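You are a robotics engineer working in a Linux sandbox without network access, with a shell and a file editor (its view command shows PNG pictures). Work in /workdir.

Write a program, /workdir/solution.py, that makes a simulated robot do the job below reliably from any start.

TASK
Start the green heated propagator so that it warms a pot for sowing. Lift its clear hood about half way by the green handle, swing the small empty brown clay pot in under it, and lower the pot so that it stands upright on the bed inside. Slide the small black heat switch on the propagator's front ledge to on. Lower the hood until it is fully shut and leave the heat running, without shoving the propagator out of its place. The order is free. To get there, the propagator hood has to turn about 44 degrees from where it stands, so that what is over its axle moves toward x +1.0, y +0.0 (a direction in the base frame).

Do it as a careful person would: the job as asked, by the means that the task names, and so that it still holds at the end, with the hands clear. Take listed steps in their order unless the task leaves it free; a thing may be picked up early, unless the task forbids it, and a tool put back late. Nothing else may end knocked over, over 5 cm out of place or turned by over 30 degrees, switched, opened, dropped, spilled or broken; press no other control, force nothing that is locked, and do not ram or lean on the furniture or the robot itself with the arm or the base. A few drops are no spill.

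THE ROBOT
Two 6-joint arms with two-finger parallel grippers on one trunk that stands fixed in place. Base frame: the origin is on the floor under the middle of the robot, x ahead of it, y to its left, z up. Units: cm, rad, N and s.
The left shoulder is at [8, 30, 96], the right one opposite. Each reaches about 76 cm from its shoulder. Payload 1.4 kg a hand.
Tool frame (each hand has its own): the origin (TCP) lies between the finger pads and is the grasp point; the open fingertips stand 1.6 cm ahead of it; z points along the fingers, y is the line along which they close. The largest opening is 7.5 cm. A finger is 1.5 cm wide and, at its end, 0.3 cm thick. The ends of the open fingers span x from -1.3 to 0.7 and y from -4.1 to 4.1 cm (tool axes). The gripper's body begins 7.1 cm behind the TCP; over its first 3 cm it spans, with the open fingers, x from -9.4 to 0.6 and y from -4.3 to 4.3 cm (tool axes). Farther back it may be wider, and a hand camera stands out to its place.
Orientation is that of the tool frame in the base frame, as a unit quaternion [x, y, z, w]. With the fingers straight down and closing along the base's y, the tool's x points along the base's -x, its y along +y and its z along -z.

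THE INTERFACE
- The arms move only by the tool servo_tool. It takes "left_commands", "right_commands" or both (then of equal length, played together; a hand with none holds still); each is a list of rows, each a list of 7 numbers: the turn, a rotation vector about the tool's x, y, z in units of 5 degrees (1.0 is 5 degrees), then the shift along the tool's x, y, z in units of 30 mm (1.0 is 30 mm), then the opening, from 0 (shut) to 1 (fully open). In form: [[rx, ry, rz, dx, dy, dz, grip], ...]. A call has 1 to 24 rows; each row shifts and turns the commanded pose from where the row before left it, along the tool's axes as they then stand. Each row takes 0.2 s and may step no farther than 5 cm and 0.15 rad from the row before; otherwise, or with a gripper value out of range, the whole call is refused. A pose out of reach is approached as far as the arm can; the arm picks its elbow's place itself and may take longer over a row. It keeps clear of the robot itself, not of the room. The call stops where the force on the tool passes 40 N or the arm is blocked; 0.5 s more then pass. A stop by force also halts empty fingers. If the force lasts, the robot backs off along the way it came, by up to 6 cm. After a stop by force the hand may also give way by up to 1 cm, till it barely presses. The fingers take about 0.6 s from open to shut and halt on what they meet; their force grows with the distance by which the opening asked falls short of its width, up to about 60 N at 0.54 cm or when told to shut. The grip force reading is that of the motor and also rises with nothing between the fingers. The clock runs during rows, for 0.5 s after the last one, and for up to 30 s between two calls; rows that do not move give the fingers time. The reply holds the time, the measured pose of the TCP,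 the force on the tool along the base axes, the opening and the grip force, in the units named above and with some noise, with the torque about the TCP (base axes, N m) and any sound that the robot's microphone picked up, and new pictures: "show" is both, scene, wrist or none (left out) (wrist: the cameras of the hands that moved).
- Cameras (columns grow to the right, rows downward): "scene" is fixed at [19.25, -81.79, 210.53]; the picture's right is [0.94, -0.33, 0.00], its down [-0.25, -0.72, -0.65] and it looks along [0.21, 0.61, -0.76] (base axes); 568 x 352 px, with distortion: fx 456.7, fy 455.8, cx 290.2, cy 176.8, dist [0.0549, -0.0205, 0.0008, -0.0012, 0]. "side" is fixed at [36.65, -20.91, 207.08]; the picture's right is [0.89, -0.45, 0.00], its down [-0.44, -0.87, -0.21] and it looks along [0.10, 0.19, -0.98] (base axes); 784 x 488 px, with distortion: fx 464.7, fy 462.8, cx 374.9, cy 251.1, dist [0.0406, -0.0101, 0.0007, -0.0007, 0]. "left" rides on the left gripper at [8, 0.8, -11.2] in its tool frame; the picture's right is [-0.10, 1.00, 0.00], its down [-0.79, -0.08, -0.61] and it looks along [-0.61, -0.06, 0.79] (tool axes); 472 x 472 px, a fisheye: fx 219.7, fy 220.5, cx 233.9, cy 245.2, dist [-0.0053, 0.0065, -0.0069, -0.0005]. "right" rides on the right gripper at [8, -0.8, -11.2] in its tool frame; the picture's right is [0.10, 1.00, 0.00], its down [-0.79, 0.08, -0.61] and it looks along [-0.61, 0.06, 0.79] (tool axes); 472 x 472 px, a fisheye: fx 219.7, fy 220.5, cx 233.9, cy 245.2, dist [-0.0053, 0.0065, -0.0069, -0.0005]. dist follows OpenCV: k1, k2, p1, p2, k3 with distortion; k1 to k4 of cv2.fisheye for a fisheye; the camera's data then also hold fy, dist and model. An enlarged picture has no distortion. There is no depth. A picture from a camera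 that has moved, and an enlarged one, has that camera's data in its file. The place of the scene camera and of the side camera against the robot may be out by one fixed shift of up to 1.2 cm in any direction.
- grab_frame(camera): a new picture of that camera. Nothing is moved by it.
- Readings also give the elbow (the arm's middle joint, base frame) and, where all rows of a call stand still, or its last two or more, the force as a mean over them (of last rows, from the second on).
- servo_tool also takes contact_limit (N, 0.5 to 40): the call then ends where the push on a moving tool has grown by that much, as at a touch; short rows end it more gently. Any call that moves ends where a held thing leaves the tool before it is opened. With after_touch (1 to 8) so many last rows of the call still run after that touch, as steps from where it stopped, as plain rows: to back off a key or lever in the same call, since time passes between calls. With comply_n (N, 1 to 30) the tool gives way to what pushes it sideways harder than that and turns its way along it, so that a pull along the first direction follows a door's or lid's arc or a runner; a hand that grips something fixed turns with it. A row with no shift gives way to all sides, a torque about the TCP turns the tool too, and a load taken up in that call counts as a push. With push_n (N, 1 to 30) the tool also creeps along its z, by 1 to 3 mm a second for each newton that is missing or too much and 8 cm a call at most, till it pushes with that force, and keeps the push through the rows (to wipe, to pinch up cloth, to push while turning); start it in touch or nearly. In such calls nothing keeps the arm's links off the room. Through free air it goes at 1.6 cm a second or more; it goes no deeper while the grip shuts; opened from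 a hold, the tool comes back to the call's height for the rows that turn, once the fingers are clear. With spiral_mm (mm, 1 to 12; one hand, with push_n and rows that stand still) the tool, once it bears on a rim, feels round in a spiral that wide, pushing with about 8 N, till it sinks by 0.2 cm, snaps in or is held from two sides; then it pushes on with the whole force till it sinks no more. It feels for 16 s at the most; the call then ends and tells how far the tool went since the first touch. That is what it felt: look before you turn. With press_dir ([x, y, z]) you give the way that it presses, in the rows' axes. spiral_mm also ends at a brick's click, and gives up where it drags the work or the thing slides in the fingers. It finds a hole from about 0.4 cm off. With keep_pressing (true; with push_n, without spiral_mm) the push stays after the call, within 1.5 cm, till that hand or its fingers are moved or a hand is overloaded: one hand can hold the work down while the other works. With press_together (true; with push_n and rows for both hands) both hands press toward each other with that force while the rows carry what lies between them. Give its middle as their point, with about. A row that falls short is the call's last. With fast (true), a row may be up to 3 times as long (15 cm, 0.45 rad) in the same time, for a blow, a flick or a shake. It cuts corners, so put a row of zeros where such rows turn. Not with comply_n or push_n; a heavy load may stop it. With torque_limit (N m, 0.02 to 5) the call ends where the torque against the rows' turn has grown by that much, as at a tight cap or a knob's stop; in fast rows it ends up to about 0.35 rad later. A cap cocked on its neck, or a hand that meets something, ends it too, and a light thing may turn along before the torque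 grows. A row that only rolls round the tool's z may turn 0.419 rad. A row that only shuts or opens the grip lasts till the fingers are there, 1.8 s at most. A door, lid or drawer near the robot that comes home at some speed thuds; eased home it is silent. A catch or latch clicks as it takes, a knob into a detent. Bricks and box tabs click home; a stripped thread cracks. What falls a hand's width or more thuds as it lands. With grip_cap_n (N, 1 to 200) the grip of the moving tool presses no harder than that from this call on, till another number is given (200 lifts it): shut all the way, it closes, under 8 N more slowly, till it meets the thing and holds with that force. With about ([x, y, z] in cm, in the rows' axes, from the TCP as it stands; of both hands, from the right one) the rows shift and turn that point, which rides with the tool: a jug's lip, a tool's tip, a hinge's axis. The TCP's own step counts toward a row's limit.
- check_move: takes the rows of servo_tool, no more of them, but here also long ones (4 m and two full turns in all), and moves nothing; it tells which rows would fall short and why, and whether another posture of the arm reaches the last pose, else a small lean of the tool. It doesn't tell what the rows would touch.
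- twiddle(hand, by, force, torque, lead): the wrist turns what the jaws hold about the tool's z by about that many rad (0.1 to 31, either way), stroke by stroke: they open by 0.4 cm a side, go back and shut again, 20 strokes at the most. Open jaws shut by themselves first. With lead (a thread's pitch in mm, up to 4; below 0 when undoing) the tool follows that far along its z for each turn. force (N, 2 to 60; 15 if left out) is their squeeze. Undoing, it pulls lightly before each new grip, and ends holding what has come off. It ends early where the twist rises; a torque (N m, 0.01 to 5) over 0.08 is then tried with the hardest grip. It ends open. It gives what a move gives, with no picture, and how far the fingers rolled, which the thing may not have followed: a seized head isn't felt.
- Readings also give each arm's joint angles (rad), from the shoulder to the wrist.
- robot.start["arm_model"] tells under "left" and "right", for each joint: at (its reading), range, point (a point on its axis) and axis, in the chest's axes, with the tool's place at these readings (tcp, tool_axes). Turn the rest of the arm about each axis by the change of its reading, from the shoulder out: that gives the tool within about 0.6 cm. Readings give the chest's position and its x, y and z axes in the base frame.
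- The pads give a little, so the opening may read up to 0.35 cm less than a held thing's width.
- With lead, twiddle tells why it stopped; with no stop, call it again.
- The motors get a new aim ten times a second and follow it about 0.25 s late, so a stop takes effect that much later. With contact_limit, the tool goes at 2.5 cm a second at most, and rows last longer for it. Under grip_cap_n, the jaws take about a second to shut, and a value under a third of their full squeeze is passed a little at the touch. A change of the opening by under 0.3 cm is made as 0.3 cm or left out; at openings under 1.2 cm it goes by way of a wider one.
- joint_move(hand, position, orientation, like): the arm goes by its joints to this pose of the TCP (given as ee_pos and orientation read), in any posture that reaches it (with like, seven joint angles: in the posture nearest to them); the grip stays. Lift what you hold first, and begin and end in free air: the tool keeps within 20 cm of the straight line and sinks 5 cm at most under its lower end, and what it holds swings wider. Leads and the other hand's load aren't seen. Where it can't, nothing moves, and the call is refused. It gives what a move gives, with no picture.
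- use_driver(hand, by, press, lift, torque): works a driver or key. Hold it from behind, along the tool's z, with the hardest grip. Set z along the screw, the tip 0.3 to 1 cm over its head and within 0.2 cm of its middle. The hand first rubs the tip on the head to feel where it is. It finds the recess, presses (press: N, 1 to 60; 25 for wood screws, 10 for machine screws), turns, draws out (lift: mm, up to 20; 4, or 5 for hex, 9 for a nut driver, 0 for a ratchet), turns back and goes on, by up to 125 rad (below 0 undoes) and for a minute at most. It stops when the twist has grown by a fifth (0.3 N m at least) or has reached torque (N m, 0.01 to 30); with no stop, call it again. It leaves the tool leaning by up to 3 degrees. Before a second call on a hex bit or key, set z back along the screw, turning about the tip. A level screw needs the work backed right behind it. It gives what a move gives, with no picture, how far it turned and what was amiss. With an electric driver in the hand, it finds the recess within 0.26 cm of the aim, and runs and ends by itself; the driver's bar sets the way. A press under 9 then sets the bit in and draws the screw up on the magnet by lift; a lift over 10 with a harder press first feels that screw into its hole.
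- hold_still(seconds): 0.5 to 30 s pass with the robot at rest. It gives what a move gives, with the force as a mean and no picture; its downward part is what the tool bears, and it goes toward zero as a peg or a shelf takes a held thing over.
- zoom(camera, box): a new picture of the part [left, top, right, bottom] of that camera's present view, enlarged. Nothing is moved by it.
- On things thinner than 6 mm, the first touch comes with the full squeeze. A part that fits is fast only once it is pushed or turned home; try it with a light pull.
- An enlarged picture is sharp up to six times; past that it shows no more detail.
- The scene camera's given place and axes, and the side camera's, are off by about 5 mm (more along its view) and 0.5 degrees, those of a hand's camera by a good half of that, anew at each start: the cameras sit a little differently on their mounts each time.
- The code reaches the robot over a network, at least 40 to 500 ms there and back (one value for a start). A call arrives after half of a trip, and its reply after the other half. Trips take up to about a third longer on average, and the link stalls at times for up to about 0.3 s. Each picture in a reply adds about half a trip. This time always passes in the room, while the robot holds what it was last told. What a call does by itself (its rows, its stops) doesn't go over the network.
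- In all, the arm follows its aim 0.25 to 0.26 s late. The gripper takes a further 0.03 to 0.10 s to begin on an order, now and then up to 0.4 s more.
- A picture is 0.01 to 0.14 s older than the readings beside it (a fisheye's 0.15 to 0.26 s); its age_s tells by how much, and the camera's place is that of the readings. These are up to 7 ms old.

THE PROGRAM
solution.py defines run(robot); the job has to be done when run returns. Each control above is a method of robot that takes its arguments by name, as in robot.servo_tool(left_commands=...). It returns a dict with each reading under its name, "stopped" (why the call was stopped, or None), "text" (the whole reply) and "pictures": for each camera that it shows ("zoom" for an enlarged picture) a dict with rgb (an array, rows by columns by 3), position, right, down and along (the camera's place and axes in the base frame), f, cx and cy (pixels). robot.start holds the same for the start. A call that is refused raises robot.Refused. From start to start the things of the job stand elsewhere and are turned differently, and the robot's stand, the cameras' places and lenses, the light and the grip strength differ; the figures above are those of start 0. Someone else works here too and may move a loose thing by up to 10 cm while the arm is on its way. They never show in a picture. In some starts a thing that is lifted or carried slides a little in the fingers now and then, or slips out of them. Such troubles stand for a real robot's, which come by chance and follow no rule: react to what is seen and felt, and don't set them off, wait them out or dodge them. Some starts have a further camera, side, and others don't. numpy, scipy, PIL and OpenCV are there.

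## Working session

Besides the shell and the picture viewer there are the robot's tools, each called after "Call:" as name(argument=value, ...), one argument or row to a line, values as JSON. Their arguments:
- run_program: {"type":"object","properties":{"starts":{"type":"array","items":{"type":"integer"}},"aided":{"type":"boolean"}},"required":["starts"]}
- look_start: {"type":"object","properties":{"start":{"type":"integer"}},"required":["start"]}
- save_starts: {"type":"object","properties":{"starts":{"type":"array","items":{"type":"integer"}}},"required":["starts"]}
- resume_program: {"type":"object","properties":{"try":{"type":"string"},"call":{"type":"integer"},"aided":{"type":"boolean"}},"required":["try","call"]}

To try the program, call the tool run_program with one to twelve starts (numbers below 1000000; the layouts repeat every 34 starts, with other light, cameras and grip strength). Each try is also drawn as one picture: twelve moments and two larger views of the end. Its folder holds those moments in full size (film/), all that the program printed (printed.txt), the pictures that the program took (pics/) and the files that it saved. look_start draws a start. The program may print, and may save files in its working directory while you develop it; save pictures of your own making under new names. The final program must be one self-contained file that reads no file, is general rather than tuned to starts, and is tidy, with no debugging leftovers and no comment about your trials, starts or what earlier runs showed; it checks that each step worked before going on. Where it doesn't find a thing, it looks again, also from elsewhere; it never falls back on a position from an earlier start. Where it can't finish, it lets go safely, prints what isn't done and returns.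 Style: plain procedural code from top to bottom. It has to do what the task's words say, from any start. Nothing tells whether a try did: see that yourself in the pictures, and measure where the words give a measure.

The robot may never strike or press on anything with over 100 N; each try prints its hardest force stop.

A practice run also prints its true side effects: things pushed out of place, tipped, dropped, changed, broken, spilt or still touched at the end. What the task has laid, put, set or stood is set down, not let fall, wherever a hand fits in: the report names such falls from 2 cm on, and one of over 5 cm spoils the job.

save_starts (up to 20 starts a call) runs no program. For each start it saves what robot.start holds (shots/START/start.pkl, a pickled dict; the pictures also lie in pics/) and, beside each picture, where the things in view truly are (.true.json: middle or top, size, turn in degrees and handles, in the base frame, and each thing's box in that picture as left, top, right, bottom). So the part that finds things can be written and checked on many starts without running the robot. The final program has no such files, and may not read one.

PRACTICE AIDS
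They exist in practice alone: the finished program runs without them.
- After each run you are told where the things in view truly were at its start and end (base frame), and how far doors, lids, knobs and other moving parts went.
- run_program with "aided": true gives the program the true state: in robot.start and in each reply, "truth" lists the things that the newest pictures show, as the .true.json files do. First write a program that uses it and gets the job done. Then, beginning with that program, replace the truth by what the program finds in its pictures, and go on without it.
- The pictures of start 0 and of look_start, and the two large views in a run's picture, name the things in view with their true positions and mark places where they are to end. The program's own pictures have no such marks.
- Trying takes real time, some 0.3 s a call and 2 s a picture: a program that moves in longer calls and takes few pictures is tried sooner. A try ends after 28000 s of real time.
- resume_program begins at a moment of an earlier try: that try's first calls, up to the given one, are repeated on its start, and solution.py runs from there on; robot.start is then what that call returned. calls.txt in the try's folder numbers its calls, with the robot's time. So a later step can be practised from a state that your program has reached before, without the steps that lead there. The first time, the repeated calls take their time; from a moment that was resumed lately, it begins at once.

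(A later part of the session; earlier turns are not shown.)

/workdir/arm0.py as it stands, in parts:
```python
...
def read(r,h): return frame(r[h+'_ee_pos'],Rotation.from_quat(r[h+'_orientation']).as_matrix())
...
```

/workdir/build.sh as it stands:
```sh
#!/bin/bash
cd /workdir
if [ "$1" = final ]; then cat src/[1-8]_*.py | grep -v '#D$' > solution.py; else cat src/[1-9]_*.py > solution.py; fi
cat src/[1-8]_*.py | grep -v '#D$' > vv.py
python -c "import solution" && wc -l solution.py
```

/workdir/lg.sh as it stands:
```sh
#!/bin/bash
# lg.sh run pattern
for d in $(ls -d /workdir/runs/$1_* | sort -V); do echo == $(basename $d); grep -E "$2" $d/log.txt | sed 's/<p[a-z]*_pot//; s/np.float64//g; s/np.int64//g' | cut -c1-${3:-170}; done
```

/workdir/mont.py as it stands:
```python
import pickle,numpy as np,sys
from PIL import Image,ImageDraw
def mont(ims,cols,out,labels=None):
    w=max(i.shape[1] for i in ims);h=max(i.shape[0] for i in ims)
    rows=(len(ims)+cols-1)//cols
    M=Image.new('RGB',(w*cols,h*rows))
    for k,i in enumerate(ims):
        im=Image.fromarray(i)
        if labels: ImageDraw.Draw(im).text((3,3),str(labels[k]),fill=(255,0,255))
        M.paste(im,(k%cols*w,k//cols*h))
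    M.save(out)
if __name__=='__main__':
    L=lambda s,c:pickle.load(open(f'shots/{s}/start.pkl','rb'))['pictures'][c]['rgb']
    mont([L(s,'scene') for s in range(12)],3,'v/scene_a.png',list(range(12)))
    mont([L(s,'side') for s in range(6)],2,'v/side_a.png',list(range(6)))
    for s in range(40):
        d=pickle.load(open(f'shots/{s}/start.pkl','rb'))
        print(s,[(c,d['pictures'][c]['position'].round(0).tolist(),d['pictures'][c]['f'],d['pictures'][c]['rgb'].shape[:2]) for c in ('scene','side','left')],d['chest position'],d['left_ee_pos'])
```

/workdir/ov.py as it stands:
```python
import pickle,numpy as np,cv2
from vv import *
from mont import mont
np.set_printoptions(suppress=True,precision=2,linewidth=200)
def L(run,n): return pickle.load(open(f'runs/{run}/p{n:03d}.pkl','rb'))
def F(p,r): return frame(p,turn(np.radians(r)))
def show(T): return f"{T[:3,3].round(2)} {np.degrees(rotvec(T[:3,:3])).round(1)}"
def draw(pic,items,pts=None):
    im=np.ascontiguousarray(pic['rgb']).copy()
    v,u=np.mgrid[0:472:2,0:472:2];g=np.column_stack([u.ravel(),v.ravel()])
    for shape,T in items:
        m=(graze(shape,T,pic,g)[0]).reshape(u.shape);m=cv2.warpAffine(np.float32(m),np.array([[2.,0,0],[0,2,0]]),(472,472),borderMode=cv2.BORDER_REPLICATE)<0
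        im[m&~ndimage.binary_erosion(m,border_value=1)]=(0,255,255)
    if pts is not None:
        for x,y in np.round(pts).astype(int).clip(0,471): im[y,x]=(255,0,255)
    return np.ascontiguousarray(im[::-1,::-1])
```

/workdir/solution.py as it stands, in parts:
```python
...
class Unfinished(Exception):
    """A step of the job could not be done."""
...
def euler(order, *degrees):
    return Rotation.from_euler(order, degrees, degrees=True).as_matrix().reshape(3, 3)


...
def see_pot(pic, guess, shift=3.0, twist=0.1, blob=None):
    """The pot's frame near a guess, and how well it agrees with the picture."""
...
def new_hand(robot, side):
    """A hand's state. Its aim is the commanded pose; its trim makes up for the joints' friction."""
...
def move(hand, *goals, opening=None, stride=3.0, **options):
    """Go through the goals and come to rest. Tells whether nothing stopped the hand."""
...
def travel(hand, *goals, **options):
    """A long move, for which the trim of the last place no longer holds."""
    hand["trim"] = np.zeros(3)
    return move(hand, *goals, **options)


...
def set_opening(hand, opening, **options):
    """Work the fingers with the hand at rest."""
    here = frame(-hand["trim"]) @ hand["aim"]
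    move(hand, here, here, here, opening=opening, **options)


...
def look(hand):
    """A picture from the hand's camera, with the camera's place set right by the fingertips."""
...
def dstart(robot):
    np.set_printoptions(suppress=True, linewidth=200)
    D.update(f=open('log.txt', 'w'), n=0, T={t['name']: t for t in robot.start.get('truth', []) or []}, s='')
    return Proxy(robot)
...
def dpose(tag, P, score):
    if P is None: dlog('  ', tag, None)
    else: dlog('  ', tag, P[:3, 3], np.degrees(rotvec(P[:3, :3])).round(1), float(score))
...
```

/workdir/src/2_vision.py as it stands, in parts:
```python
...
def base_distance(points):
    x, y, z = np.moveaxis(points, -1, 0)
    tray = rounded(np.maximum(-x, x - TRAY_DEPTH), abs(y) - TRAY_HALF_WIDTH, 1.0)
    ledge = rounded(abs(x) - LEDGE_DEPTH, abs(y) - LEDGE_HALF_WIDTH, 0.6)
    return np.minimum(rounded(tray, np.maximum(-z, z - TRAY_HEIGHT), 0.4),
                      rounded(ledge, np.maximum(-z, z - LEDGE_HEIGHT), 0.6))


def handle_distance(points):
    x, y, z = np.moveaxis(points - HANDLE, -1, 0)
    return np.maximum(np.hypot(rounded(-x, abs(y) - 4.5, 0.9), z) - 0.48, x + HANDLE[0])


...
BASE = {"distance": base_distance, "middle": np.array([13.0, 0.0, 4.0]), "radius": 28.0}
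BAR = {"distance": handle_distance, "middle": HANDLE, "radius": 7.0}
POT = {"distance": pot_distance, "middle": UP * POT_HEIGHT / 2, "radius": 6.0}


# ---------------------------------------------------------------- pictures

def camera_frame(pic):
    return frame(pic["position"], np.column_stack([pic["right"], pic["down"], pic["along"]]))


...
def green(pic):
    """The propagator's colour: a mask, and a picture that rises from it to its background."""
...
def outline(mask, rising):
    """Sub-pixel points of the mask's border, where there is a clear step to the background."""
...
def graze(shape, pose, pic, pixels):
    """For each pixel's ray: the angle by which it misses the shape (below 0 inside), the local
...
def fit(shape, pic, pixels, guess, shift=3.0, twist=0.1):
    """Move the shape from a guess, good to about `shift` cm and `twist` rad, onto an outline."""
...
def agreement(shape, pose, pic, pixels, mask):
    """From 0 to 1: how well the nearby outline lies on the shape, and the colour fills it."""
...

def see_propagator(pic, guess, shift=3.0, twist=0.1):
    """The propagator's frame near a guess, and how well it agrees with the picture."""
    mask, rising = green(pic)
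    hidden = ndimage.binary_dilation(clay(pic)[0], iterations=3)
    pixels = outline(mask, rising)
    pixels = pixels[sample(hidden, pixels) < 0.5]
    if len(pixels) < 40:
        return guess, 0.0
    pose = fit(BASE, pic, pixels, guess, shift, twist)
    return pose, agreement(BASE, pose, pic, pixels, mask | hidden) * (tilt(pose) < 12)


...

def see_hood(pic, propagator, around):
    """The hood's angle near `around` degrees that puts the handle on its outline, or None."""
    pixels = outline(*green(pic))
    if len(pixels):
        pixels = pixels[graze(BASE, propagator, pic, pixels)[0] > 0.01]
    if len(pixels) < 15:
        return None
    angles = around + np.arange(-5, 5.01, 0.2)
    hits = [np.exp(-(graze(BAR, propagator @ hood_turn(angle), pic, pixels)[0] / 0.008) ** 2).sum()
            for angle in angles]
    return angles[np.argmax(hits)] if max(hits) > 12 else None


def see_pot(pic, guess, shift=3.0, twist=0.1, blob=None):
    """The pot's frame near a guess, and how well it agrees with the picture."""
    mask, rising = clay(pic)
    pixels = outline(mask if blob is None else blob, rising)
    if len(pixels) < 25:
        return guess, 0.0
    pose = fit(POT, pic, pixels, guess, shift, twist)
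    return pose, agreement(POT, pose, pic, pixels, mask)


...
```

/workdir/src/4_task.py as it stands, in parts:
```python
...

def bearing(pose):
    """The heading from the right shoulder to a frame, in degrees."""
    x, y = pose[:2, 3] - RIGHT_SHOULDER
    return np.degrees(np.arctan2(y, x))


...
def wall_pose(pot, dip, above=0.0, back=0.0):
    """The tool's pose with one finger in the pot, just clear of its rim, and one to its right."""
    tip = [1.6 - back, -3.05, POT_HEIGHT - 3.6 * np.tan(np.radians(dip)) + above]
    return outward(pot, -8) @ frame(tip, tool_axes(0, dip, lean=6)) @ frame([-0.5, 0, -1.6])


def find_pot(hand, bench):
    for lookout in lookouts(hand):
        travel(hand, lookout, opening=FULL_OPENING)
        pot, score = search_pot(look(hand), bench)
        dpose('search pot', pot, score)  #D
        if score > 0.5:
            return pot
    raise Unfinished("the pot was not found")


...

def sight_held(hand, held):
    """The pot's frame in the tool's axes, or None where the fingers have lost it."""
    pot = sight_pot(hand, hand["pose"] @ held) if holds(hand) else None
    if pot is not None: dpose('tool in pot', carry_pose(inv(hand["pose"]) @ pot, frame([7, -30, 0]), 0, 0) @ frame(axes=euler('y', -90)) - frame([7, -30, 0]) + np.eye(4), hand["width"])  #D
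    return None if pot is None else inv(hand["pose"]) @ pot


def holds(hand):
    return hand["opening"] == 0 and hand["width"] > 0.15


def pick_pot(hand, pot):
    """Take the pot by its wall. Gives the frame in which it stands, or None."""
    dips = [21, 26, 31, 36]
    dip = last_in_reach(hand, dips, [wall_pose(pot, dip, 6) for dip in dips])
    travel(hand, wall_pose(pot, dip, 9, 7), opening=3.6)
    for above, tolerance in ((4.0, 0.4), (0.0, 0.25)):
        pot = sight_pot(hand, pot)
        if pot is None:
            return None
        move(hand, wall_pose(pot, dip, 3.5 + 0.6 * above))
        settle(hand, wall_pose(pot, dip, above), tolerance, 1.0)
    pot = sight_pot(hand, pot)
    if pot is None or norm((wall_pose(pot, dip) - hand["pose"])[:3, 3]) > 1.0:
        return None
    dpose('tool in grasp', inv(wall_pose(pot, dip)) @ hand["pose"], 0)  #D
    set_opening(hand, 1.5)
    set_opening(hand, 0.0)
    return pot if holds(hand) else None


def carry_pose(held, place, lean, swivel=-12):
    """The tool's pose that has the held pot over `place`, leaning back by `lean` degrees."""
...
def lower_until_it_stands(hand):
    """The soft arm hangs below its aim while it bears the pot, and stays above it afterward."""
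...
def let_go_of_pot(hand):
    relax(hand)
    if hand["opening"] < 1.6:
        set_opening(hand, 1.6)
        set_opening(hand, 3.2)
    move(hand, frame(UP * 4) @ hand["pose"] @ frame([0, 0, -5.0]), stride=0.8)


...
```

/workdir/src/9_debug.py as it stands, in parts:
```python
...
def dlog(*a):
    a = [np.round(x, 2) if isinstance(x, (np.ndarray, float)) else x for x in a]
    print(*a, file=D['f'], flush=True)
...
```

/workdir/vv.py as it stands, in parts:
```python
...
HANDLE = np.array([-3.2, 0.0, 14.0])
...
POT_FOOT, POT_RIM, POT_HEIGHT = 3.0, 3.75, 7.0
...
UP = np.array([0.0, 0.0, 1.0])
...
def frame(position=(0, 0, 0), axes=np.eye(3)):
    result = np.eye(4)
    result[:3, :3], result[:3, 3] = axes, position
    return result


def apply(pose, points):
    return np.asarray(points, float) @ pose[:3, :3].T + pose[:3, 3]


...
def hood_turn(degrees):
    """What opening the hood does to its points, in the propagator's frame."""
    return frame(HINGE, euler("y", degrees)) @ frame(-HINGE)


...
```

View /workdir/v/a.png

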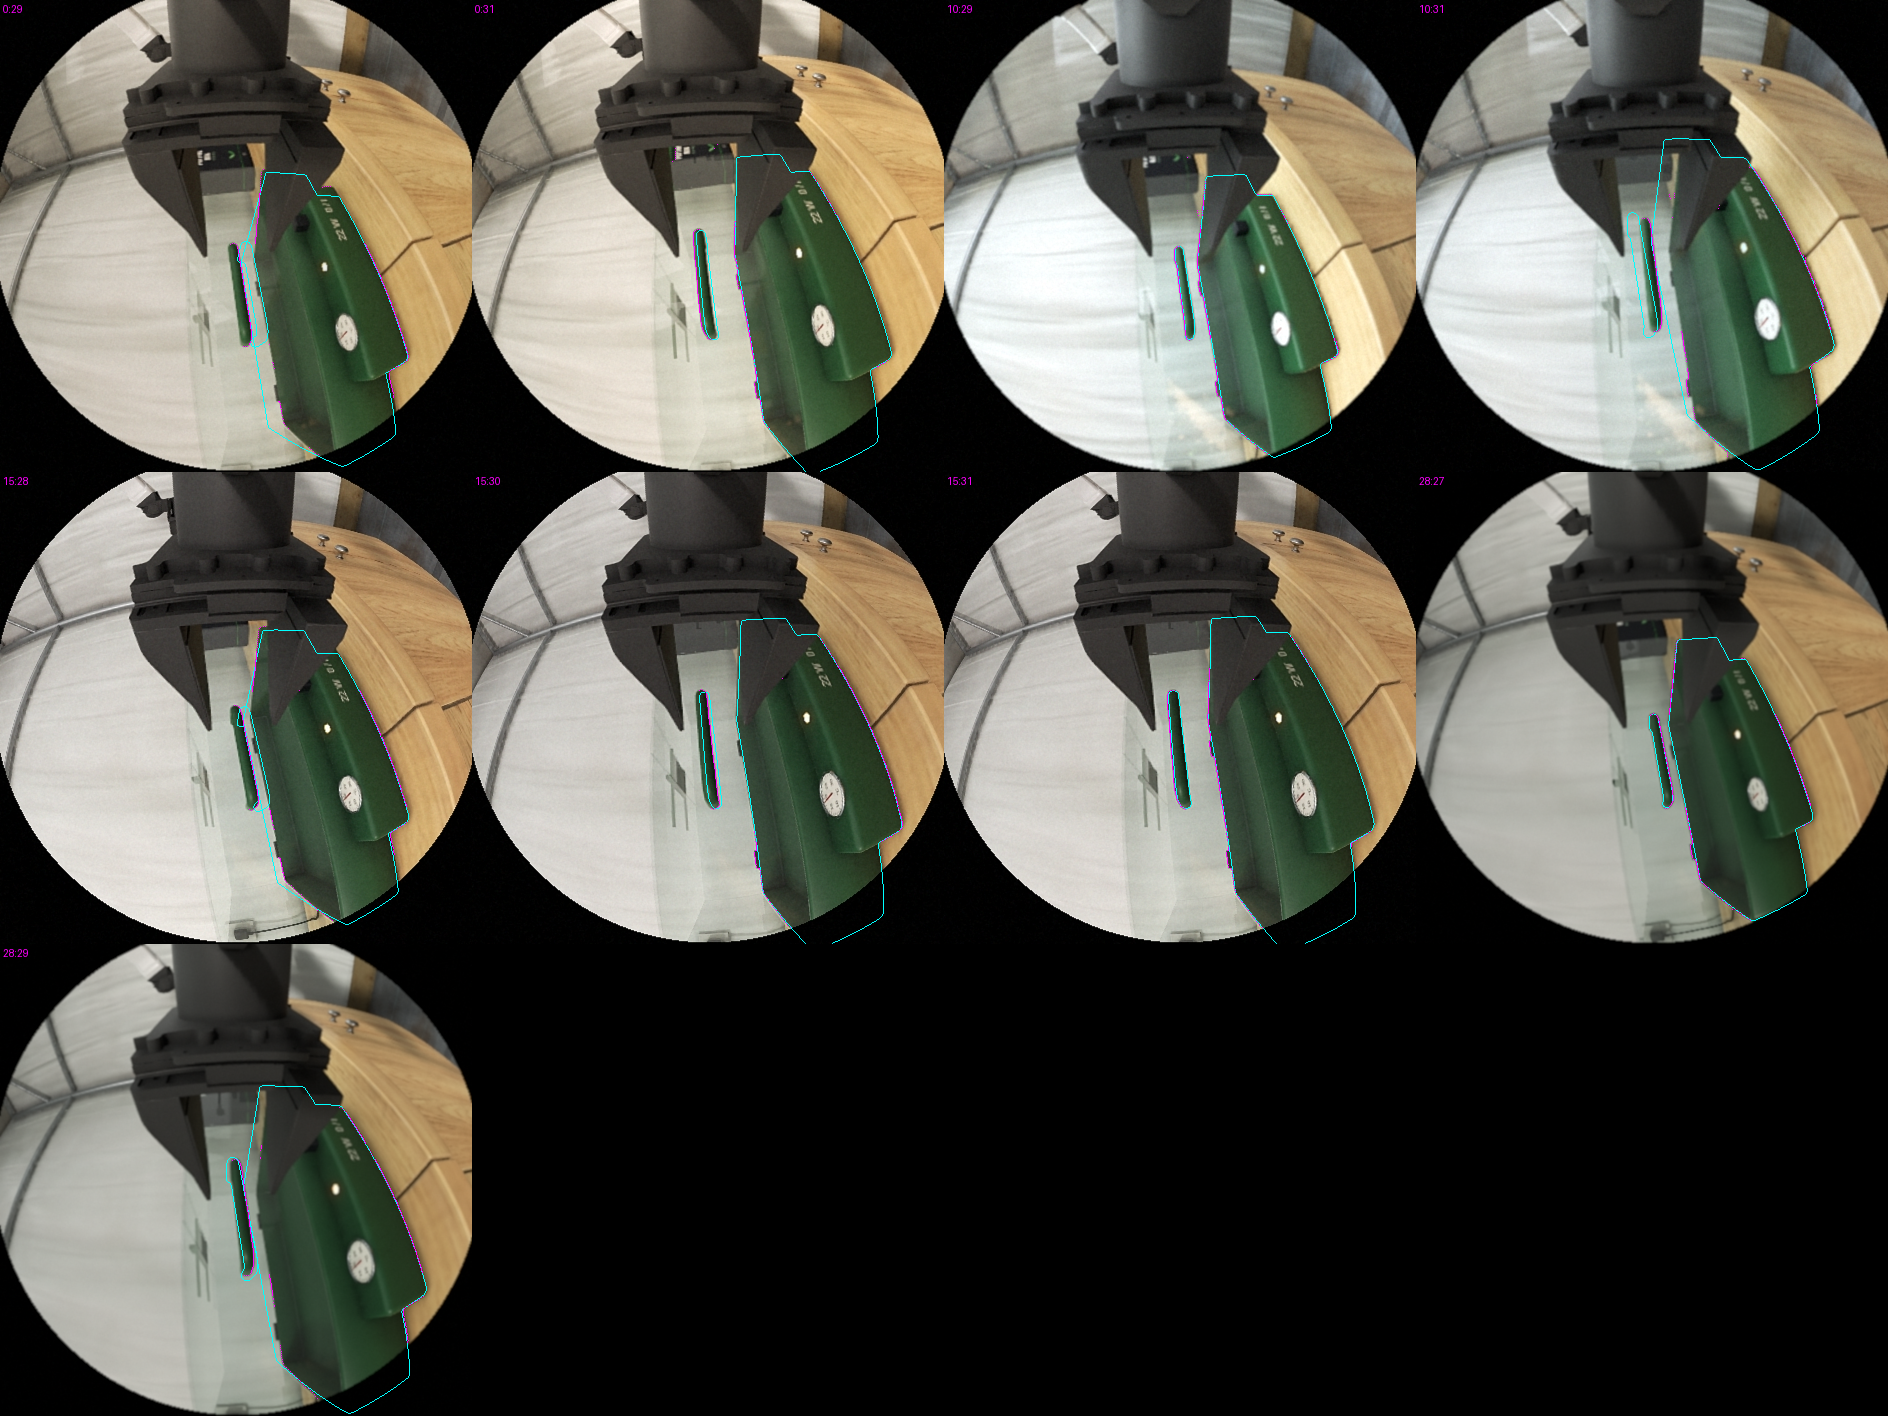

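```bash
cd /workdir && python - <<'E'
import re
p='src/2_vision.py';s=open(p).read()
s=s.replace('''POT = {"distance": pot_distance, "middle": UP * POT_HEIGHT / 2, "radius": 6.0}
''','''POT = {"distance": pot_distance, "middle": UP * POT_HEIGHT / 2, "radius": 6.0}


def base_with_handle(angle):
    back = inv(hood_turn(angle))
    return {**BASE, "distance": lambda points: np.minimum(base_distance(points),
                                                          handle_distance(apply(back, points)))}
''')
s=s.replace('''def see_propagator(pic, guess, shift=3.0, twist=0.1):''','''def see_propagator(pic, guess, shift=3.0, twist=0.1, shape=BASE):''')
s=s.replace('''    pose = fit(BASE, pic, pixels, guess, shift, twist)
    return pose, agreement(BASE, pose, pic, pixels, mask | hidden)''','''    pose = fit(shape, pic, pixels, guess, shift, twist)
    return pose, agreement(shape, pose, pic, pixels, mask | hidden)''')
a=s.index('def see_hood');b=s.index('def see_pot')
s=s[:a]+'''def see_hood(pic, propagator):
    """The hood's angle that puts the handle on its outline, or None."""
    pixels = outline(*green(pic))
    if len(pixels):
        pixels = pixels[graze(BASE, propagator, pic, pixels)[0] > 0.01]
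    if len(pixels) < 15:
        return None
    angles = np.arange(-2, 65, 0.25)
    hits = [np.exp(-(graze(BAR, propagator @ hood_turn(angle), pic, pixels)[0] / 0.008) ** 2).sum()
            for angle in angles]
    dlog('   hood hits', max(hits), angles[np.argmax(hits)])  #D
    return angles[np.argmax(hits)] if max(hits) > 12 else None


'''+s[b:]
open(p,'w').write(s)
E
./build.sh; cat > t9.py <<'E'
from ov import *
import re,glob,time
ims=[];names=[]
for s in (0,10,15,28):
    run=f'010_start{s}';txt=open(f'runs/{run}/log.txt').read()
    ns=[int(x) for x in re.findall(r'#(\d+) pic left sight_propagator<take_handle',txt)]
    n0=[int(x) for x in re.findall(r'#(\d+) pic left sight_propagator<heat_is_on<sw',txt)][-1]
    yc={0:23,10:33,15:28,28:23}[s]
    P,sc=see_propagator(L(run,n0)['pic'],frame([56,yc,87]));print(s,show(P),sc)
    for n in ns:
        pic=L(run,n)['pic']
        for tw in (.1,.04):
            Q,sc=see_propagator(pic,P,2.0,tw,base_with_handle(0));t=time.time();print('  ',n,show(Q),round(sc,2),apply(Q,HANDLE),see_hood(pic,Q),round(time.time()-t,2))
E
python t9.py
```

```text
815 solution.py
0 [56.83 23.19 88.16] [ 0.  -1.8  0.4] 0.7334883720930232
   29 [55.81 23.09 88.17] [-1.  -1.4  1.3] 0.93 [ 52.26  23.25 102.09] 0.0 0.13
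   29 [55.8  23.09 88.17] [-1.  -1.4  1.3] 0.93 [ 52.26  23.25 102.09] 0.0 0.13
   31 [55.67 23.08 88.13] [-1.  -1.4  1.5] 0.85 [ 52.12  23.23 102.04] 0.0 0.16
   31 [55.7  23.08 88.13] [-0.9 -1.4  1.2] 0.86 [ 52.14  23.23 102.05] 0.0 0.16
10 [56.43 33.7  86.96] [1.6 0.4 1. ] 0.720044117835661
   29 [56.4  33.36 86.91] [0.2 0.2 1.5] 0.86 [ 53.26  33.22 100.92] 0.0 0.15
   29 [56.4  33.36 86.91] [0.3 0.2 1.4] 0.86 [ 53.26  33.22 100.92] 0.0 0.15
   31 [56.28 33.   86.94] [-0.   0.2  1.5] 0.89 [ 53.14  32.91 100.95] 0.0 0.15
   31 [56.28 33.   86.93] [-0.   0.2  1.5] 0.89 [ 53.14  32.91 100.95] 0.0 0.15
15 [57.06 27.83 88.89] [-3.8 -3.5  3.1] 0.7977103885032274
   28 [55.64 27.1  89.1 ] [-6.1 -3.8  0.4] 0.95 [ 51.52  28.56 102.78] 0.0 0.13
   28 [55.64 27.1  89.1 ] [-6.1 -3.8  0.5] 0.95 [ 51.52  28.55 102.78] 0.0 0.13
   30 [55.4  27.21 89.03] [-5.9 -3.7 -0.1] 0.91 [ 51.32  28.64 102.72] 0.0 0.16
   30 [55.41 27.21 89.02] [-5.8 -3.6  0. ] 0.91 [ 51.33  28.62 102.72] 0.0 0.16
   31 [55.38 27.21 89.04] [-5.8 -3.6  0.1] 0.87 [ 51.31  28.61 102.74] 0.0 0.17
   31 [55.36 27.2  89.04] [-5.8 -3.6  0.3] 0.87 [ 51.3   28.6  102.74] 0.0 0.16
28 [56.37 23.63 86.77] [-0.9  0.6  2.8] 0.7756194086006521
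   27 [56.44 22.65 86.09] [-3.1  1.2  1.6] 0.92 [ 53.52  23.33 100.13] 0.0 0.13
   27 [56.44 22.65 86.09] [-3.1  1.2  1.7] 0.92 [ 53.52  23.33 100.13] 0.0 0.13
   29 [56.36 22.5  86.22] [-3.2  1.1  1.7] 0.95 [ 53.43  23.19 100.26] 0.0 0.14
   29 [56.36 22.5  86.22] [-3.2  1.2  1.8] 0.95 [ 53.44  23.18 100.26] 0.0 0.13
```

```bash
cd /workdir && python - <<'E'
p='src/4_task.py';s=open(p).read()
s=s.replace('''    tip = [1.6 - back, -3.05, POT_HEIGHT - 3.6 * np.tan(np.radians(dip)) + above]''','''    tip = [CHORD / 2 - 0.2 - back, -3.15, POT_HEIGHT - CHORD * np.tan(np.radians(dip)) + above]''')
s=s.replace("    dips = [21, 26, 31, 36]\n","    dips = list(range(DIP - 18, DIP + 1, 3))\n")
s=s.replace('''    set_opening(hand, 1.5)
    set_opening(hand, 0.0)
''','''    set_opening(hand, 1.5)
    set_opening(hand, 0.0, grip_cap_n=CAP)
''')
s=s.replace("def bearing(pose):","CHORD, DIP, CAP = 3.6, 36, 200\n\n\ndef bearing(pose):")
s=s.replace('''        if score > 0.5:
            return pot
    raise Unfinished("the pot was not found")''','''        if score > 0.72:
            return pot
    raise Unfinished("the pot was not found")''')
a=s.index('def sight_held');b=s.index('def holds')
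s=s[:a]+'''def sight_held(hand, held):
    """The pot's frame in the tool's axes, or None where the fingers have lost it."""
    pic, best, best_score = look(hand), None, 0.6
    for pitch in (0, -20, 20):
        if holds(hand) and best_score < 0.8:
            pot, score = see_pot(pic, hand["pose"] @ frame(axes=euler("y", pitch)) @ held, 3.0, 0.4)
            dpose('sight held', pot, score)  #D
            if score > best_score:
                best, best_score = inv(hand["pose"]) @ pot, score
    if best is not None: dpose('tool in pot', carry_pose(best, frame([7, -30, 0]), 0, 0) @ frame(axes=euler('y', -90)) - frame([7, -30, 0]) + np.eye(4), hand["width"])  #D
    return best


'''+s[b:]
open(p,'w').write(s)
E
cat > x1.py <<'E'

def run(robot):
    global CHORD, DIP, CAP
    robot = dstart(robot)
    hand = new_hand(robot, "right")
    look(hand); travel(hand, frame([-5, 0, 1]) @ hand["pose"])
    for CHORD, DIP, CAP in ((2.6,42,15),(2.8,36,15),(2.6,42,200),(3.2,42,15),(2.2,42,30),(3.6,36,15)):
        dlog('EXP', CHORD, DIP, CAP)
        try:
            pot = pick_pot(hand, find_pot(hand, 87))
        except Unfinished as e:
            dlog('EXP', e); return
        if pot is None: let_go_of_pot(hand); continue
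        held = inv(hand["pose"]) @ pot
        for lean, d in ((0,[0,0,6]),(20,[0,8,14]),(10,[0,0,14]),(25,[0,8,14]),(0,[0,0,5])):
            travel(hand, carry_pose(held, frame(d) @ pot, lean, 0), stride=1.8)
            h = sight_held(hand, held)
            if h is None: break
            held = h
        if h is not None:
            move(hand, carry_pose(held, pot, 0, 0), stride=.5)
            lower_until_it_stands(hand)
        let_go_of_pot(hand)
E
./build.sh; cat x1.py >> solution.py
```

```text
824 solution.py
```

Call:
run_program(
  starts=[0,15,28,4],
  aided=true,
)

```text
start 0: the program ran to its end; ended at 269 s after 172 calls; force stops 0; side effects: none; picture: runs/011_start0/film.png
truly, at the start (base frame, cm): propagator hood middle [70.7, 23.0, 102.8], turned to -0.0 degrees (shut 0.0, open 100.0); clay pot middle [57.4, -34.0, 90.5], turned 144.0 degrees; propagator bed top [71.0, 23.0, 89.8], turned 0.0 degrees; heat switch middle [54.0, 17.5, 92.9], slid to 0.0 (shut 0.0, open 1.4); broad bean seed middle [53.6, -9.1, 87.7], turned -13.0 degrees; broad bean seed middle [56.4, -9.1, 87.7], turned 2.0 degrees; bean saucer middle [55.0, -8.0, 88.0], turned 0.0 degrees; broad bean seed middle [53.6, -6.9, 87.7], turned 3.0 degrees; broad bean seed middle [56.4, -6.9, 87.7], turned -12.0 degrees; heated propagator middle [69.0, 23.0, 90.7], turned 0.0 degrees; vent slider middle [71.0, 20.5, 106.7], slid to 0.0 (shut 0.0, open 4.8); top chest drawer middle [69.3, 55.0, 74.4], slid to 0.0 (shut 0.0, open 44.5); right store cupboard door middle [50.7, -42.7, 49.0], turned to 0.0 degrees (shut 0.0, open 108.0); soaking saucer middle [59.0, 68.0, 89.0], turned 0.0 degrees
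truly, at the end (base frame, cm): propagator hood middle [70.7, 23.0, 102.8], turned to -0.0 degrees (shut 0.0, open 100.0); clay pot middle [56.2, -33.1, 90.5], turned 141.0 degrees; propagator bed top [71.0, 23.0, 89.8], turned 0.0 degrees; heat switch middle [54.0, 17.5, 92.9], slid to 0.0 (shut 0.0, open 1.4); broad bean seed middle [53.6, -9.1, 87.7], turned -13.0 degrees; broad bean seed middle [56.4, -9.1, 87.7], turned 2.0 degrees; heated propagator middle [69.0, 23.0, 90.7], turned 0.0 degrees; bean saucer middle [55.0, -8.0, 88.0], turned 0.0 degrees; broad bean seed middle [53.6, -6.9, 87.7], turned 3.0 degrees; broad bean seed middle [56.4, -6.9, 87.7], turned -12.0 degrees; vent slider middle [71.0, 20.5, 106.7], slid to 0.0 (shut 0.0, open 4.8); bag of potting mix middle [89.0, -45.0, 104.4], turned -90.0 degrees; top chest drawer middle [69.3, 55.0, 74.4], slid to 0.0 (shut 0.0, open 44.5); soaking saucer middle [59.0, 68.0, 89.0], turned 0.0 degrees
truly, parts that move: propagator hood turns from 0 (shut) to 100 (open) degrees: -0 at the start, -0 to -0 on the way, -0 at the end; heat switch slides from 0 (shut) to 14 (open) mm: 0 at the start, 0 to 0 on the way, 0 at the end; vent slider slides from 0 (shut) to 48 (open) mm: 0 at the start, 0 to 0 on the way, 0 at the end; top chest drawer slides from 0 (shut) to 445 (open) mm: 0 at the start, 0 to 0 on the way, 0 at the end; right store cupboard door turns from 0 (shut) to 108 (open) degrees: 0 at the start, 0 to 0 on the way, 0 at the end

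start 15: the program ran to its end; ended at 76 s after 62 calls; force stops 0; side effects: label cup tipped; picture: runs/011_start15/film.png
truly, at the start (base frame, cm): propagator hood middle [70.7, 28.0, 102.8], turned to -0.0 degrees (shut 0.0, open 100.0); clay pot middle [65.3, -33.0, 90.5], turned -144.0 degrees; propagator bed top [71.0, 28.0, 89.8], turned 0.0 degrees; heat switch middle [54.0, 22.5, 92.9], slid to 0.0 (shut 0.0, open 1.4); broad bean seed middle [53.6, -4.1, 87.7], turned -13.0 degrees; broad bean seed middle [56.4, -4.1, 87.7], turned 2.0 degrees; bean saucer middle [55.0, -3.0, 88.0], turned 0.0 degrees; broad bean seed middle [53.6, -1.9, 87.7], turned 3.0 degrees; broad bean seed middle [56.4, -1.9, 87.7], turned -12.0 degrees; heated propagator middle [69.0, 28.0, 90.7], turned 0.0 degrees; right store cupboard door middle [50.7, -37.7, 49.0], turned to 0.0 degrees (shut 0.0, open 108.0); vent slider middle [71.0, 25.5, 106.7], slid to 0.0 (shut 0.0, open 4.8)
truly, at the end (base frame, cm): propagator hood middle [70.7, 28.0, 102.8], turned to -0.0 degrees (shut 0.0, open 100.0); clay pot middle [68.7, -39.4, 90.4], turned -152.0 degrees; propagator bed top [71.0, 28.0, 89.8], turned 0.0 degrees; heat switch middle [54.0, 22.5, 92.9], slid to 0.0 (shut 0.0, open 1.4); heated propagator middle [69.0, 28.0, 90.7], turned 0.0 degrees; broad bean seed middle [53.6, -1.9, 87.7], turned 3.0 degrees; broad bean seed middle [53.6, -4.1, 87.7], turned -13.0 degrees; broad bean seed middle [56.4, -4.1, 87.7], turned 2.0 degrees; broad bean seed middle [56.4, -1.9, 87.7], turned -12.0 degrees; bean saucer middle [55.0, -3.0, 88.0], turned 0.0 degrees; vent slider middle [71.0, 25.5, 106.7], slid to 0.0 (shut 0.0, open 4.8)
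truly, parts that move: propagator hood turns from 0 (shut) to 100 (open) degrees: -0 at the start, -0 to -0 on the way, -0 at the end; heat switch slides from 0 (shut) to 14 (open) mm: 0 at the start, 0 to 0 on the way, 0 at the end; right store cupboard door turns from 0 (shut) to 108 (open) degrees: 0 at the start, 0 to 0 on the way, 0 at the end; vent slider slides from 0 (shut) to 48 (open) mm: 0 at the start, 0 to 0 on the way, 0 at the end

start 28: the program ran to its end; ended at 309 s after 199 calls; force stops 0; side effects: none; picture: runs/011_start28/film.png
truly, at the start (base frame, cm): propagator hood middle [70.7, 23.0, 102.8], turned to -0.0 degrees (shut 0.0, open 100.0); clay pot middle [68.9, -36.3, 90.5], turned 25.0 degrees; propagator bed top [71.0, 23.0, 89.8], turned 0.0 degrees; heat switch middle [54.0, 17.5, 92.9], slid to 0.0 (shut 0.0, open 1.4); broad bean seed middle [53.6, -9.1, 87.7], turned -13.0 degrees; broad bean seed middle [56.4, -9.1, 87.7], turned 2.0 degrees; bean saucer middle [55.0, -8.0, 88.0], turned 0.0 degrees; broad bean seed middle [53.6, -6.9, 87.7], turned 3.0 degrees; broad bean seed middle [56.4, -6.9, 87.7], turned -12.0 degrees; heated propagator middle [69.0, 23.0, 90.7], turned 0.0 degrees; vent slider middle [71.0, 20.5, 106.7], slid to 0.0 (shut 0.0, open 4.8); top chest drawer middle [69.3, 55.0, 74.4], slid to 0.0 (shut 0.0, open 44.5); soaking saucer middle [59.0, 68.0, 89.0], turned 0.0 degrees; right store cupboard door middle [50.7, -42.7, 49.0], turned to 0.0 degrees (shut 0.0, open 108.0)
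truly, at the end (base frame, cm): propagator hood middle [70.7, 23.0, 102.8], turned to -0.0 degrees (shut 0.0, open 100.0); clay pot middle [70.6, -39.9, 90.5], turned 17.0 degrees; propagator bed top [71.0, 23.0, 89.8], turned 0.0 degrees; heat switch middle [54.0, 17.5, 92.9], slid to 0.0 (shut 0.0, open 1.4); bag of potting mix middle [89.0, -45.0, 104.4], turned -90.0 degrees; heated propagator middle [69.0, 23.0, 90.7], turned 0.0 degrees; broad bean seed middle [56.4, -9.1, 87.7], turned 2.0 degrees; vent slider middle [71.0, 20.5, 106.7], slid to 0.0 (shut 0.0, open 4.8); broad bean seed middle [53.6, -9.1, 87.7], turned -13.0 degrees; bean saucer middle [55.0, -8.0, 88.0], turned 0.0 degrees; broad bean seed middle [56.4, -6.9, 87.7], turned -12.0 degrees; broad bean seed middle [53.6, -6.9, 87.7], turned 3.0 degrees; top chest drawer middle [69.3, 55.0, 74.4], slid to 0.0 (shut 0.0, open 44.5); soaking saucer middle [59.0, 68.0, 89.0], turned 0.0 degrees
truly, parts that move: propagator hood turns from 0 (shut) to 100 (open) degrees: -0 at the start, -0 to -0 on the way, -0 at the end; heat switch slides from 0 (shut) to 14 (open) mm: 0 at the start, 0 to 0 on the way, 0 at the end; vent slider slides from 0 (shut) to 48 (open) mm: 0 at the start, 0 to 0 on the way, 0 at the end; top chest drawer slides from 0 (shut) to 445 (open) mm: 0 at the start, 0 to 0 on the way, 0 at the end; right store cupboard door turns from 0 (shut) to 108 (open) degrees: 0 at the start, 0 to 0 on the way, 0 at the end

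start 4: the program ran to its end; ended at 208 s after 163 calls; force stops 0; side effects: none; picture: runs/011_start4/film.png
truly, at the start (base frame, cm): propagator hood middle [70.7, 23.0, 102.8], turned to -0.0 degrees (shut 0.0, open 100.0); clay pot middle [54.3, -37.1, 90.5], turned -134.0 degrees; heat switch middle [54.0, 17.5, 92.9], slid to 0.0 (shut 0.0, open 1.4); broad bean seed middle [53.6, -9.1, 87.7], turned -13.0 degrees; broad bean seed middle [56.4, -9.1, 87.7], turned 2.0 degrees; bean saucer middle [55.0, -8.0, 88.0], turned 0.0 degrees; broad bean seed middle [53.6, -6.9, 87.7], turned 3.0 degrees; broad bean seed middle [56.4, -6.9, 87.7], turned -12.0 degrees; heated propagator middle [69.0, 23.0, 90.7], turned 0.0 degrees; vent slider middle [71.0, 20.5, 106.7], slid to 0.0 (shut 0.0, open 4.8); top chest drawer middle [69.3, 55.0, 74.4], slid to 0.0 (shut 0.0, open 44.5); soaking saucer middle [59.0, 68.0, 89.0], turned 0.0 degrees; right store cupboard door middle [50.7, -42.7, 49.0], turned to 0.0 degrees (shut 0.0, open 108.0)
truly, at the end (base frame, cm): propagator hood middle [70.7, 23.0, 102.8], turned to -0.0 degrees (shut 0.0, open 100.0); clay pot middle [53.6, -43.7, 90.5], turned -107.0 degrees; heat switch middle [54.0, 17.5, 92.9], slid to 0.0 (shut 0.0, open 1.4); heated propagator middle [69.0, 23.0, 90.7], turned 0.0 degrees; vent slider middle [71.0, 20.5, 106.7], slid to 0.0 (shut 0.0, open 4.8); broad bean seed middle [53.6, -9.1, 87.7], turned -13.0 degrees; broad bean seed middle [56.4, -9.1, 87.7], turned 2.0 degrees; broad bean seed middle [53.6, -6.9, 87.7], turned 3.0 degrees; bean saucer middle [55.0, -8.0, 88.0], turned 0.0 degrees; bag of potting mix middle [89.0, -45.0, 104.4], turned -90.0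 degrees; broad bean seed middle [56.4, -6.9, 87.7], turned -12.0 degrees; top chest drawer middle [69.3, 55.0, 74.4], slid to 0.0 (shut 0.0, open 44.5); soaking saucer middle [59.0, 68.0, 89.0], turned 0.0 degrees
truly, parts that move: propagator hood turns from 0 (shut) to 100 (open) degrees: -0 at the start, -0 to -0 on the way, -0 at the end; heat switch slides from 0 (shut) to 14 (open) mm: 0 at the start, 0 to 0 on the way, 0 at the end; vent slider slides from 0 (shut) to 48 (open) mm: 0 at the start, 0 to 0 on the way, 0 at the end; top chest drawer slides from 0 (shut) to 445 (open) mm: 0 at the start, 0 to 0 on the way, 0 at the end; right store cupboard door turns from 0 (shut) to 108 (open) degrees: 0 at the start, 0 to 0 on the way, 0 at the end
```

```bash
cd /workdir && ./lg.sh 011 'EXP|tool in pot|set_opening<pick_pot.*w=[01]\.[0-9]* gf=[1-9][0-9]' 400 | sed 's/ at .*F=/ F=/'
```

```text
== 011_start0
EXP 2.6 42 15
#16 t=21 r set_opening F=[ 0 -1  3] w=0.74 gf=39.6   
   tool in pot [ 0.09 -3.2   6.12] [ 4.2 41.4  1.6] 0.74
   tool in pot [ 0.1  -3.18  6.15] [ 4.2 41.3  1.6] 0.74
   tool in pot [ 0.03 -3.21  6.19] [ 5.  44.9  2. ] 0.68
   tool in pot [-0.02 -3.2   6.26] [ 4.7 45.3  2. ] 0.68
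   tool in pot [ 0.   -3.24  6.29] [ 4.8 45.2  2. ] 0.68
EXP 2.8 36 15
#46 t=69 r set_opening F=[0 0 2] w=1.0 gf=11.9   
   tool in pot [ 0.3  -3.16  6.07] [ 6.1 35.9  2. ] 0.98
   tool in pot [ 0.26 -3.17  6.14] [ 6.4 35.4  2.1] 0.98
   tool in pot [ 0.28 -3.13  6.16] [ 6.3 35.6  2. ] 0.98
   tool in pot [ 0.22 -3.19  6.16] [ 6.4 35.2  2. ] 0.98
   tool in pot [ 0.28 -3.15  6.17] [ 6.2 35.7  2. ] 0.98
EXP 2.6 42 200
#76 t=116 r set_opening F=[-2  1  2] w=0.8 gf=60.0   
   tool in pot [ 0.3  -3.15  5.92] [ 5.4 42.2  2.1] 0.8
   tool in pot [ 0.33 -3.17  5.88] [ 5.4 41.7  2.1] 0.8
   tool in pot [ 0.33 -3.14  5.85] [ 5.8 41.8  2.2] 0.8
   tool in pot [ 0.32 -3.2   5.96] [ 5.5 42.4  2.1] 0.8
   tool in pot [ 0.31 -3.18  5.92] [ 5.7 42.4  2.2] 0.8
EXP 3.2 42 15
#106 t=163 r set_opening F=[1 0 3] w=1.02 gf=11.8   
EXP 2.2 42 30
#126 t=194 r set_opening F=[-1 -1  2] w=0.78 gf=43.3   
   tool in pot [ 0.13 -3.3   6.22] [ 5.2 41.9  2. ] 0.76
   tool in pot [ 0.12 -3.25  6.24] [ 5.3 41.4  2. ] 0.76
   tool in pot [ 0.16 -3.23  6.22] [ 5.5 41.5  2.1] 0.76
   tool in pot [ 0.13 -3.25  6.28] [ 5.3 42.2  2.1] 0.76
   tool in pot [ 0.14 -3.28  6.23] [ 5.3 42.1  2.1] 0.76
EXP 3.6 36 15
#156 t=242 r set_opening F=[0 1 1] w=1.2 gf=10.3   
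   tool in pot [ 0.54 -3.02  5.74] [ 6.1 34.4  1.9] 1.18
   tool in pot [ 0.5  -3.04  5.77] [ 6.4 33.7  2. ] 1.18
   tool in pot [ 0.49 -3.02  5.74] [ 6.4 34.1  2. ] 1.18
   tool in pot [ 0.48 -3.04  5.76] [ 6.5 33.7  2. ] 1.16
   tool in pot [ 0.56 -2.95  5.77] [ 6.  34.3  1.8] 1.16
== 011_start4
EXP 2.6 42 15
EXP 2.8 36 15
#27 t=30 r set_opening F=[ 1 -1  3] w=0.84 gf=34.8   
   tool in pot [ 0.3  -3.23  6.19] [ 6.7 34.2  2.1] 0.84
   tool in pot [ 0.35 -3.23  6.2 ] [ 6.7 34.6  2.1] 0.84
   tool in pot [ 0.33 -3.22  6.22] [ 6.6 33.9  2. ] 0.84
   tool in pot [ 0.29 -3.24  6.23] [ 7.  34.3  2.2] 0.84
   tool in pot [ 0.33 -3.2   6.19] [ 6.6 34.7  2.1] 0.84
EXP 2.6 42 200
#57 t=68 r set_opening F=[0 0 2] w=0.74 gf=56.5   
   tool in pot [ 0.15 -3.15  6.05] [ 4.8 41.5  1.8] 0.74
   tool in pot [ 0.2  -3.13  6.04] [ 5.1 41.1  1.9] 0.74
   tool in pot [ 0.19 -3.13  6.01] [ 4.8 41.   1.8] 0.74
   tool in pot [ 0.14 -3.16  6.05] [ 4.9 41.4  1.8] 0.74
   tool in pot [ 0.15 -3.16  6.06] [ 4.7 41.5  1.8] 0.74
EXP 3.2 42 15
   tool in pot [ 0.29 -3.06  5.6 ] [ 5.7 47.7  2.5] 0.81
   tool in pot [ 0.3  -3.11  5.55] [ 6.1 47.3  2.7] 0.81
   tool in pot [ 0.33 -3.08  5.57] [ 5.5 48.1  2.5] 0.81
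   tool in pot [ 0.29 -3.13  5.59] [ 6.  47.3  2.6] 0.81
   tool in pot [ 0.3  -3.06  5.57] [ 5.9 47.6  2.6] 0.81
EXP 2.2 42 30
#117 t=146 r set_opening F=[1 0 1] w=0.68 gf=45.6   
   tool in pot [ 0.03 -3.24  6.34] [ 4.2 41.2  1.6] 0.68
   tool in pot [-0.04 -3.25  6.34] [ 4.3 40.7  1.6] 0.68
   tool in pot [-0.01 -3.25  6.3 ] [ 4.4 40.5  1.6] 0.68
   tool in pot [-0.05 -3.27  6.36] [ 4.2 40.9  1.6] 0.68
   tool in pot [-0.01 -3.26  6.37] [ 4.  41.2  1.5] 0.68
EXP 3.6 36 15
   tool in pot [ 0.49 -3.04  5.83] [ 5.6 33.9  1.7] 1.12
   tool in pot [ 0.48 -3.06  5.84] [ 5.8 33.7  1.8] 1.12
   tool in pot [ 0.45 -3.06  5.84] [ 5.5 33.5  1.7] 1.12
   tool in pot [ 0.43 -3.05  5.84] [ 6.1 33.6  1.8] 1.12
   tool in pot [ 0.45 -3.05  5.83] [ 5.6 34.2  1.7] 1.12
== 011_start15
EXP 2.6 42 15
#16 t=17 r set_opening F=[-2  0  1] w=0.88 gf=33.3   
   tool in pot [ 0.38 -3.17  5.85] [ 6.3 38.8  2.2] 0.88
   tool in pot [ 0.35 -3.16  5.88] [ 6.5 38.5  2.3] 0.88
   tool in pot [ 0.36 -3.16  5.84] [ 6.5 38.9  2.3] 0.88
   tool in pot [ 0.31 -3.19  5.83] [ 6.5 38.7  2.3] 0.88
   tool in pot [ 0.39 -3.16  5.85] [ 6.5 39.   2.3] 0.86
EXP 2.8 36 15
#46 t=56 r set_opening F=[-3  0  1] w=0.86 gf=27.5   
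   tool in pot [ 0.19 -3.17  6.09] [ 5.9 36.7  1.9] 0.8
EXP 2.6 42 200
EXP the pot was not found
== 011_start28
EXP 2.6 42 15
#23 t=31 r set_opening F=[2 0 0] w=1.1 gf=15.0   
   tool in pot [ 0.57 -2.93  5.31] [ 3.7 44.   1.5] 1.1
   tool in pot [ 0.59 -2.92  5.4 ] [ 3.6 44.1  1.5] 1.1
   tool in pot [ 0.58 -2.91  5.34] [ 3.7 44.   1.5] 1.1
   tool in pot [ 0.54 -2.93  5.34] [ 3.7 44.   1.5] 1.1
   tool in pot [ 0.06 -3.15  5.59] [ 4.3 52.5  2.1] 0.7
EXP 2.8 36 15
#56 t=83 r set_opening F=[0 0 2] w=0.75 gf=31.9   
EXP 2.6 42 200
#78 t=118 r set_opening F=[-2  0  2] w=0.75 gf=53.0   
   tool in pot [ 0.18 -3.31  6.57] [ 6.1 31.1  1.7] 0.72
   tool in pot [ 0.15 -3.31  6.56] [ 6.  30.9  1.7] 0.72
   tool in pot [ 0.12 -3.33  6.59] [ 6.3 30.6  1.7] 0.72
   tool in pot [ 0.13 -3.28  6.55] [ 6.  31.1  1.7] 0.72
   tool in pot [ 0.18 -3.29  6.55] [ 5.9 31.4  1.7] 0.72
EXP 3.2 42 15
#113 t=172 r set_opening F=[-2  1  0] w=0.84 gf=34.3   
   tool in pot [ 0.31 -3.24  6.29] [ 6.6 31.5  1.9] 0.84
   tool in pot [ 0.32 -3.19  6.29] [ 6.6 31.5  1.9] 0.84
   tool in pot [ 0.24 -3.24  6.28] [ 6.9 31.1  1.9] 0.84
   tool in pot [ 0.3  -3.22  6.3 ] [ 6.5 31.5  1.8] 0.84
   tool in pot [ 0.36 -3.14  6.29] [ 6.5 32.1  1.9] 0.84
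EXP 2.2 42 30
#147 t=225 r set_opening F=[-4  1  0] w=0.64 gf=46.3   
   tool in pot [ 0.09 -3.21  6.48] [ 3.6 38.6  1.3] 0.64
   tool in pot [ 0.17 -3.2   6.69] [ 3.4 38.9  1.2] 0.64
   tool in pot [-0.14 -3.34  6.82] [ 5.7 39.8  2.1] 0.58
   tool in pot [-0.18 -3.39  6.76] [ 5.6 39.4  2. ] 0.58
   tool in pot [-0.27 -3.35  6.34] [ 5.8 40.3  2.1] 0.61
EXP 3.6 36 15
   tool in pot [ 0.42 -3.11  5.88] [ 6.6 36.5  2.2] 0.87
   tool in pot [ 0.34 -3.14  5.9 ] [ 6.7 36.   2.2] 0.87
   tool in pot [ 0.37 -3.09  5.9 ] [ 6.8 35.8  2.2] 0.87
   tool in pot [ 0.37 -3.12  5.92] [ 6.8 36.1  2.2] 0.87
   tool in pot [ 0.38 -3.15  5.86] [ 6.8 36.4  2.2] 0.87
```

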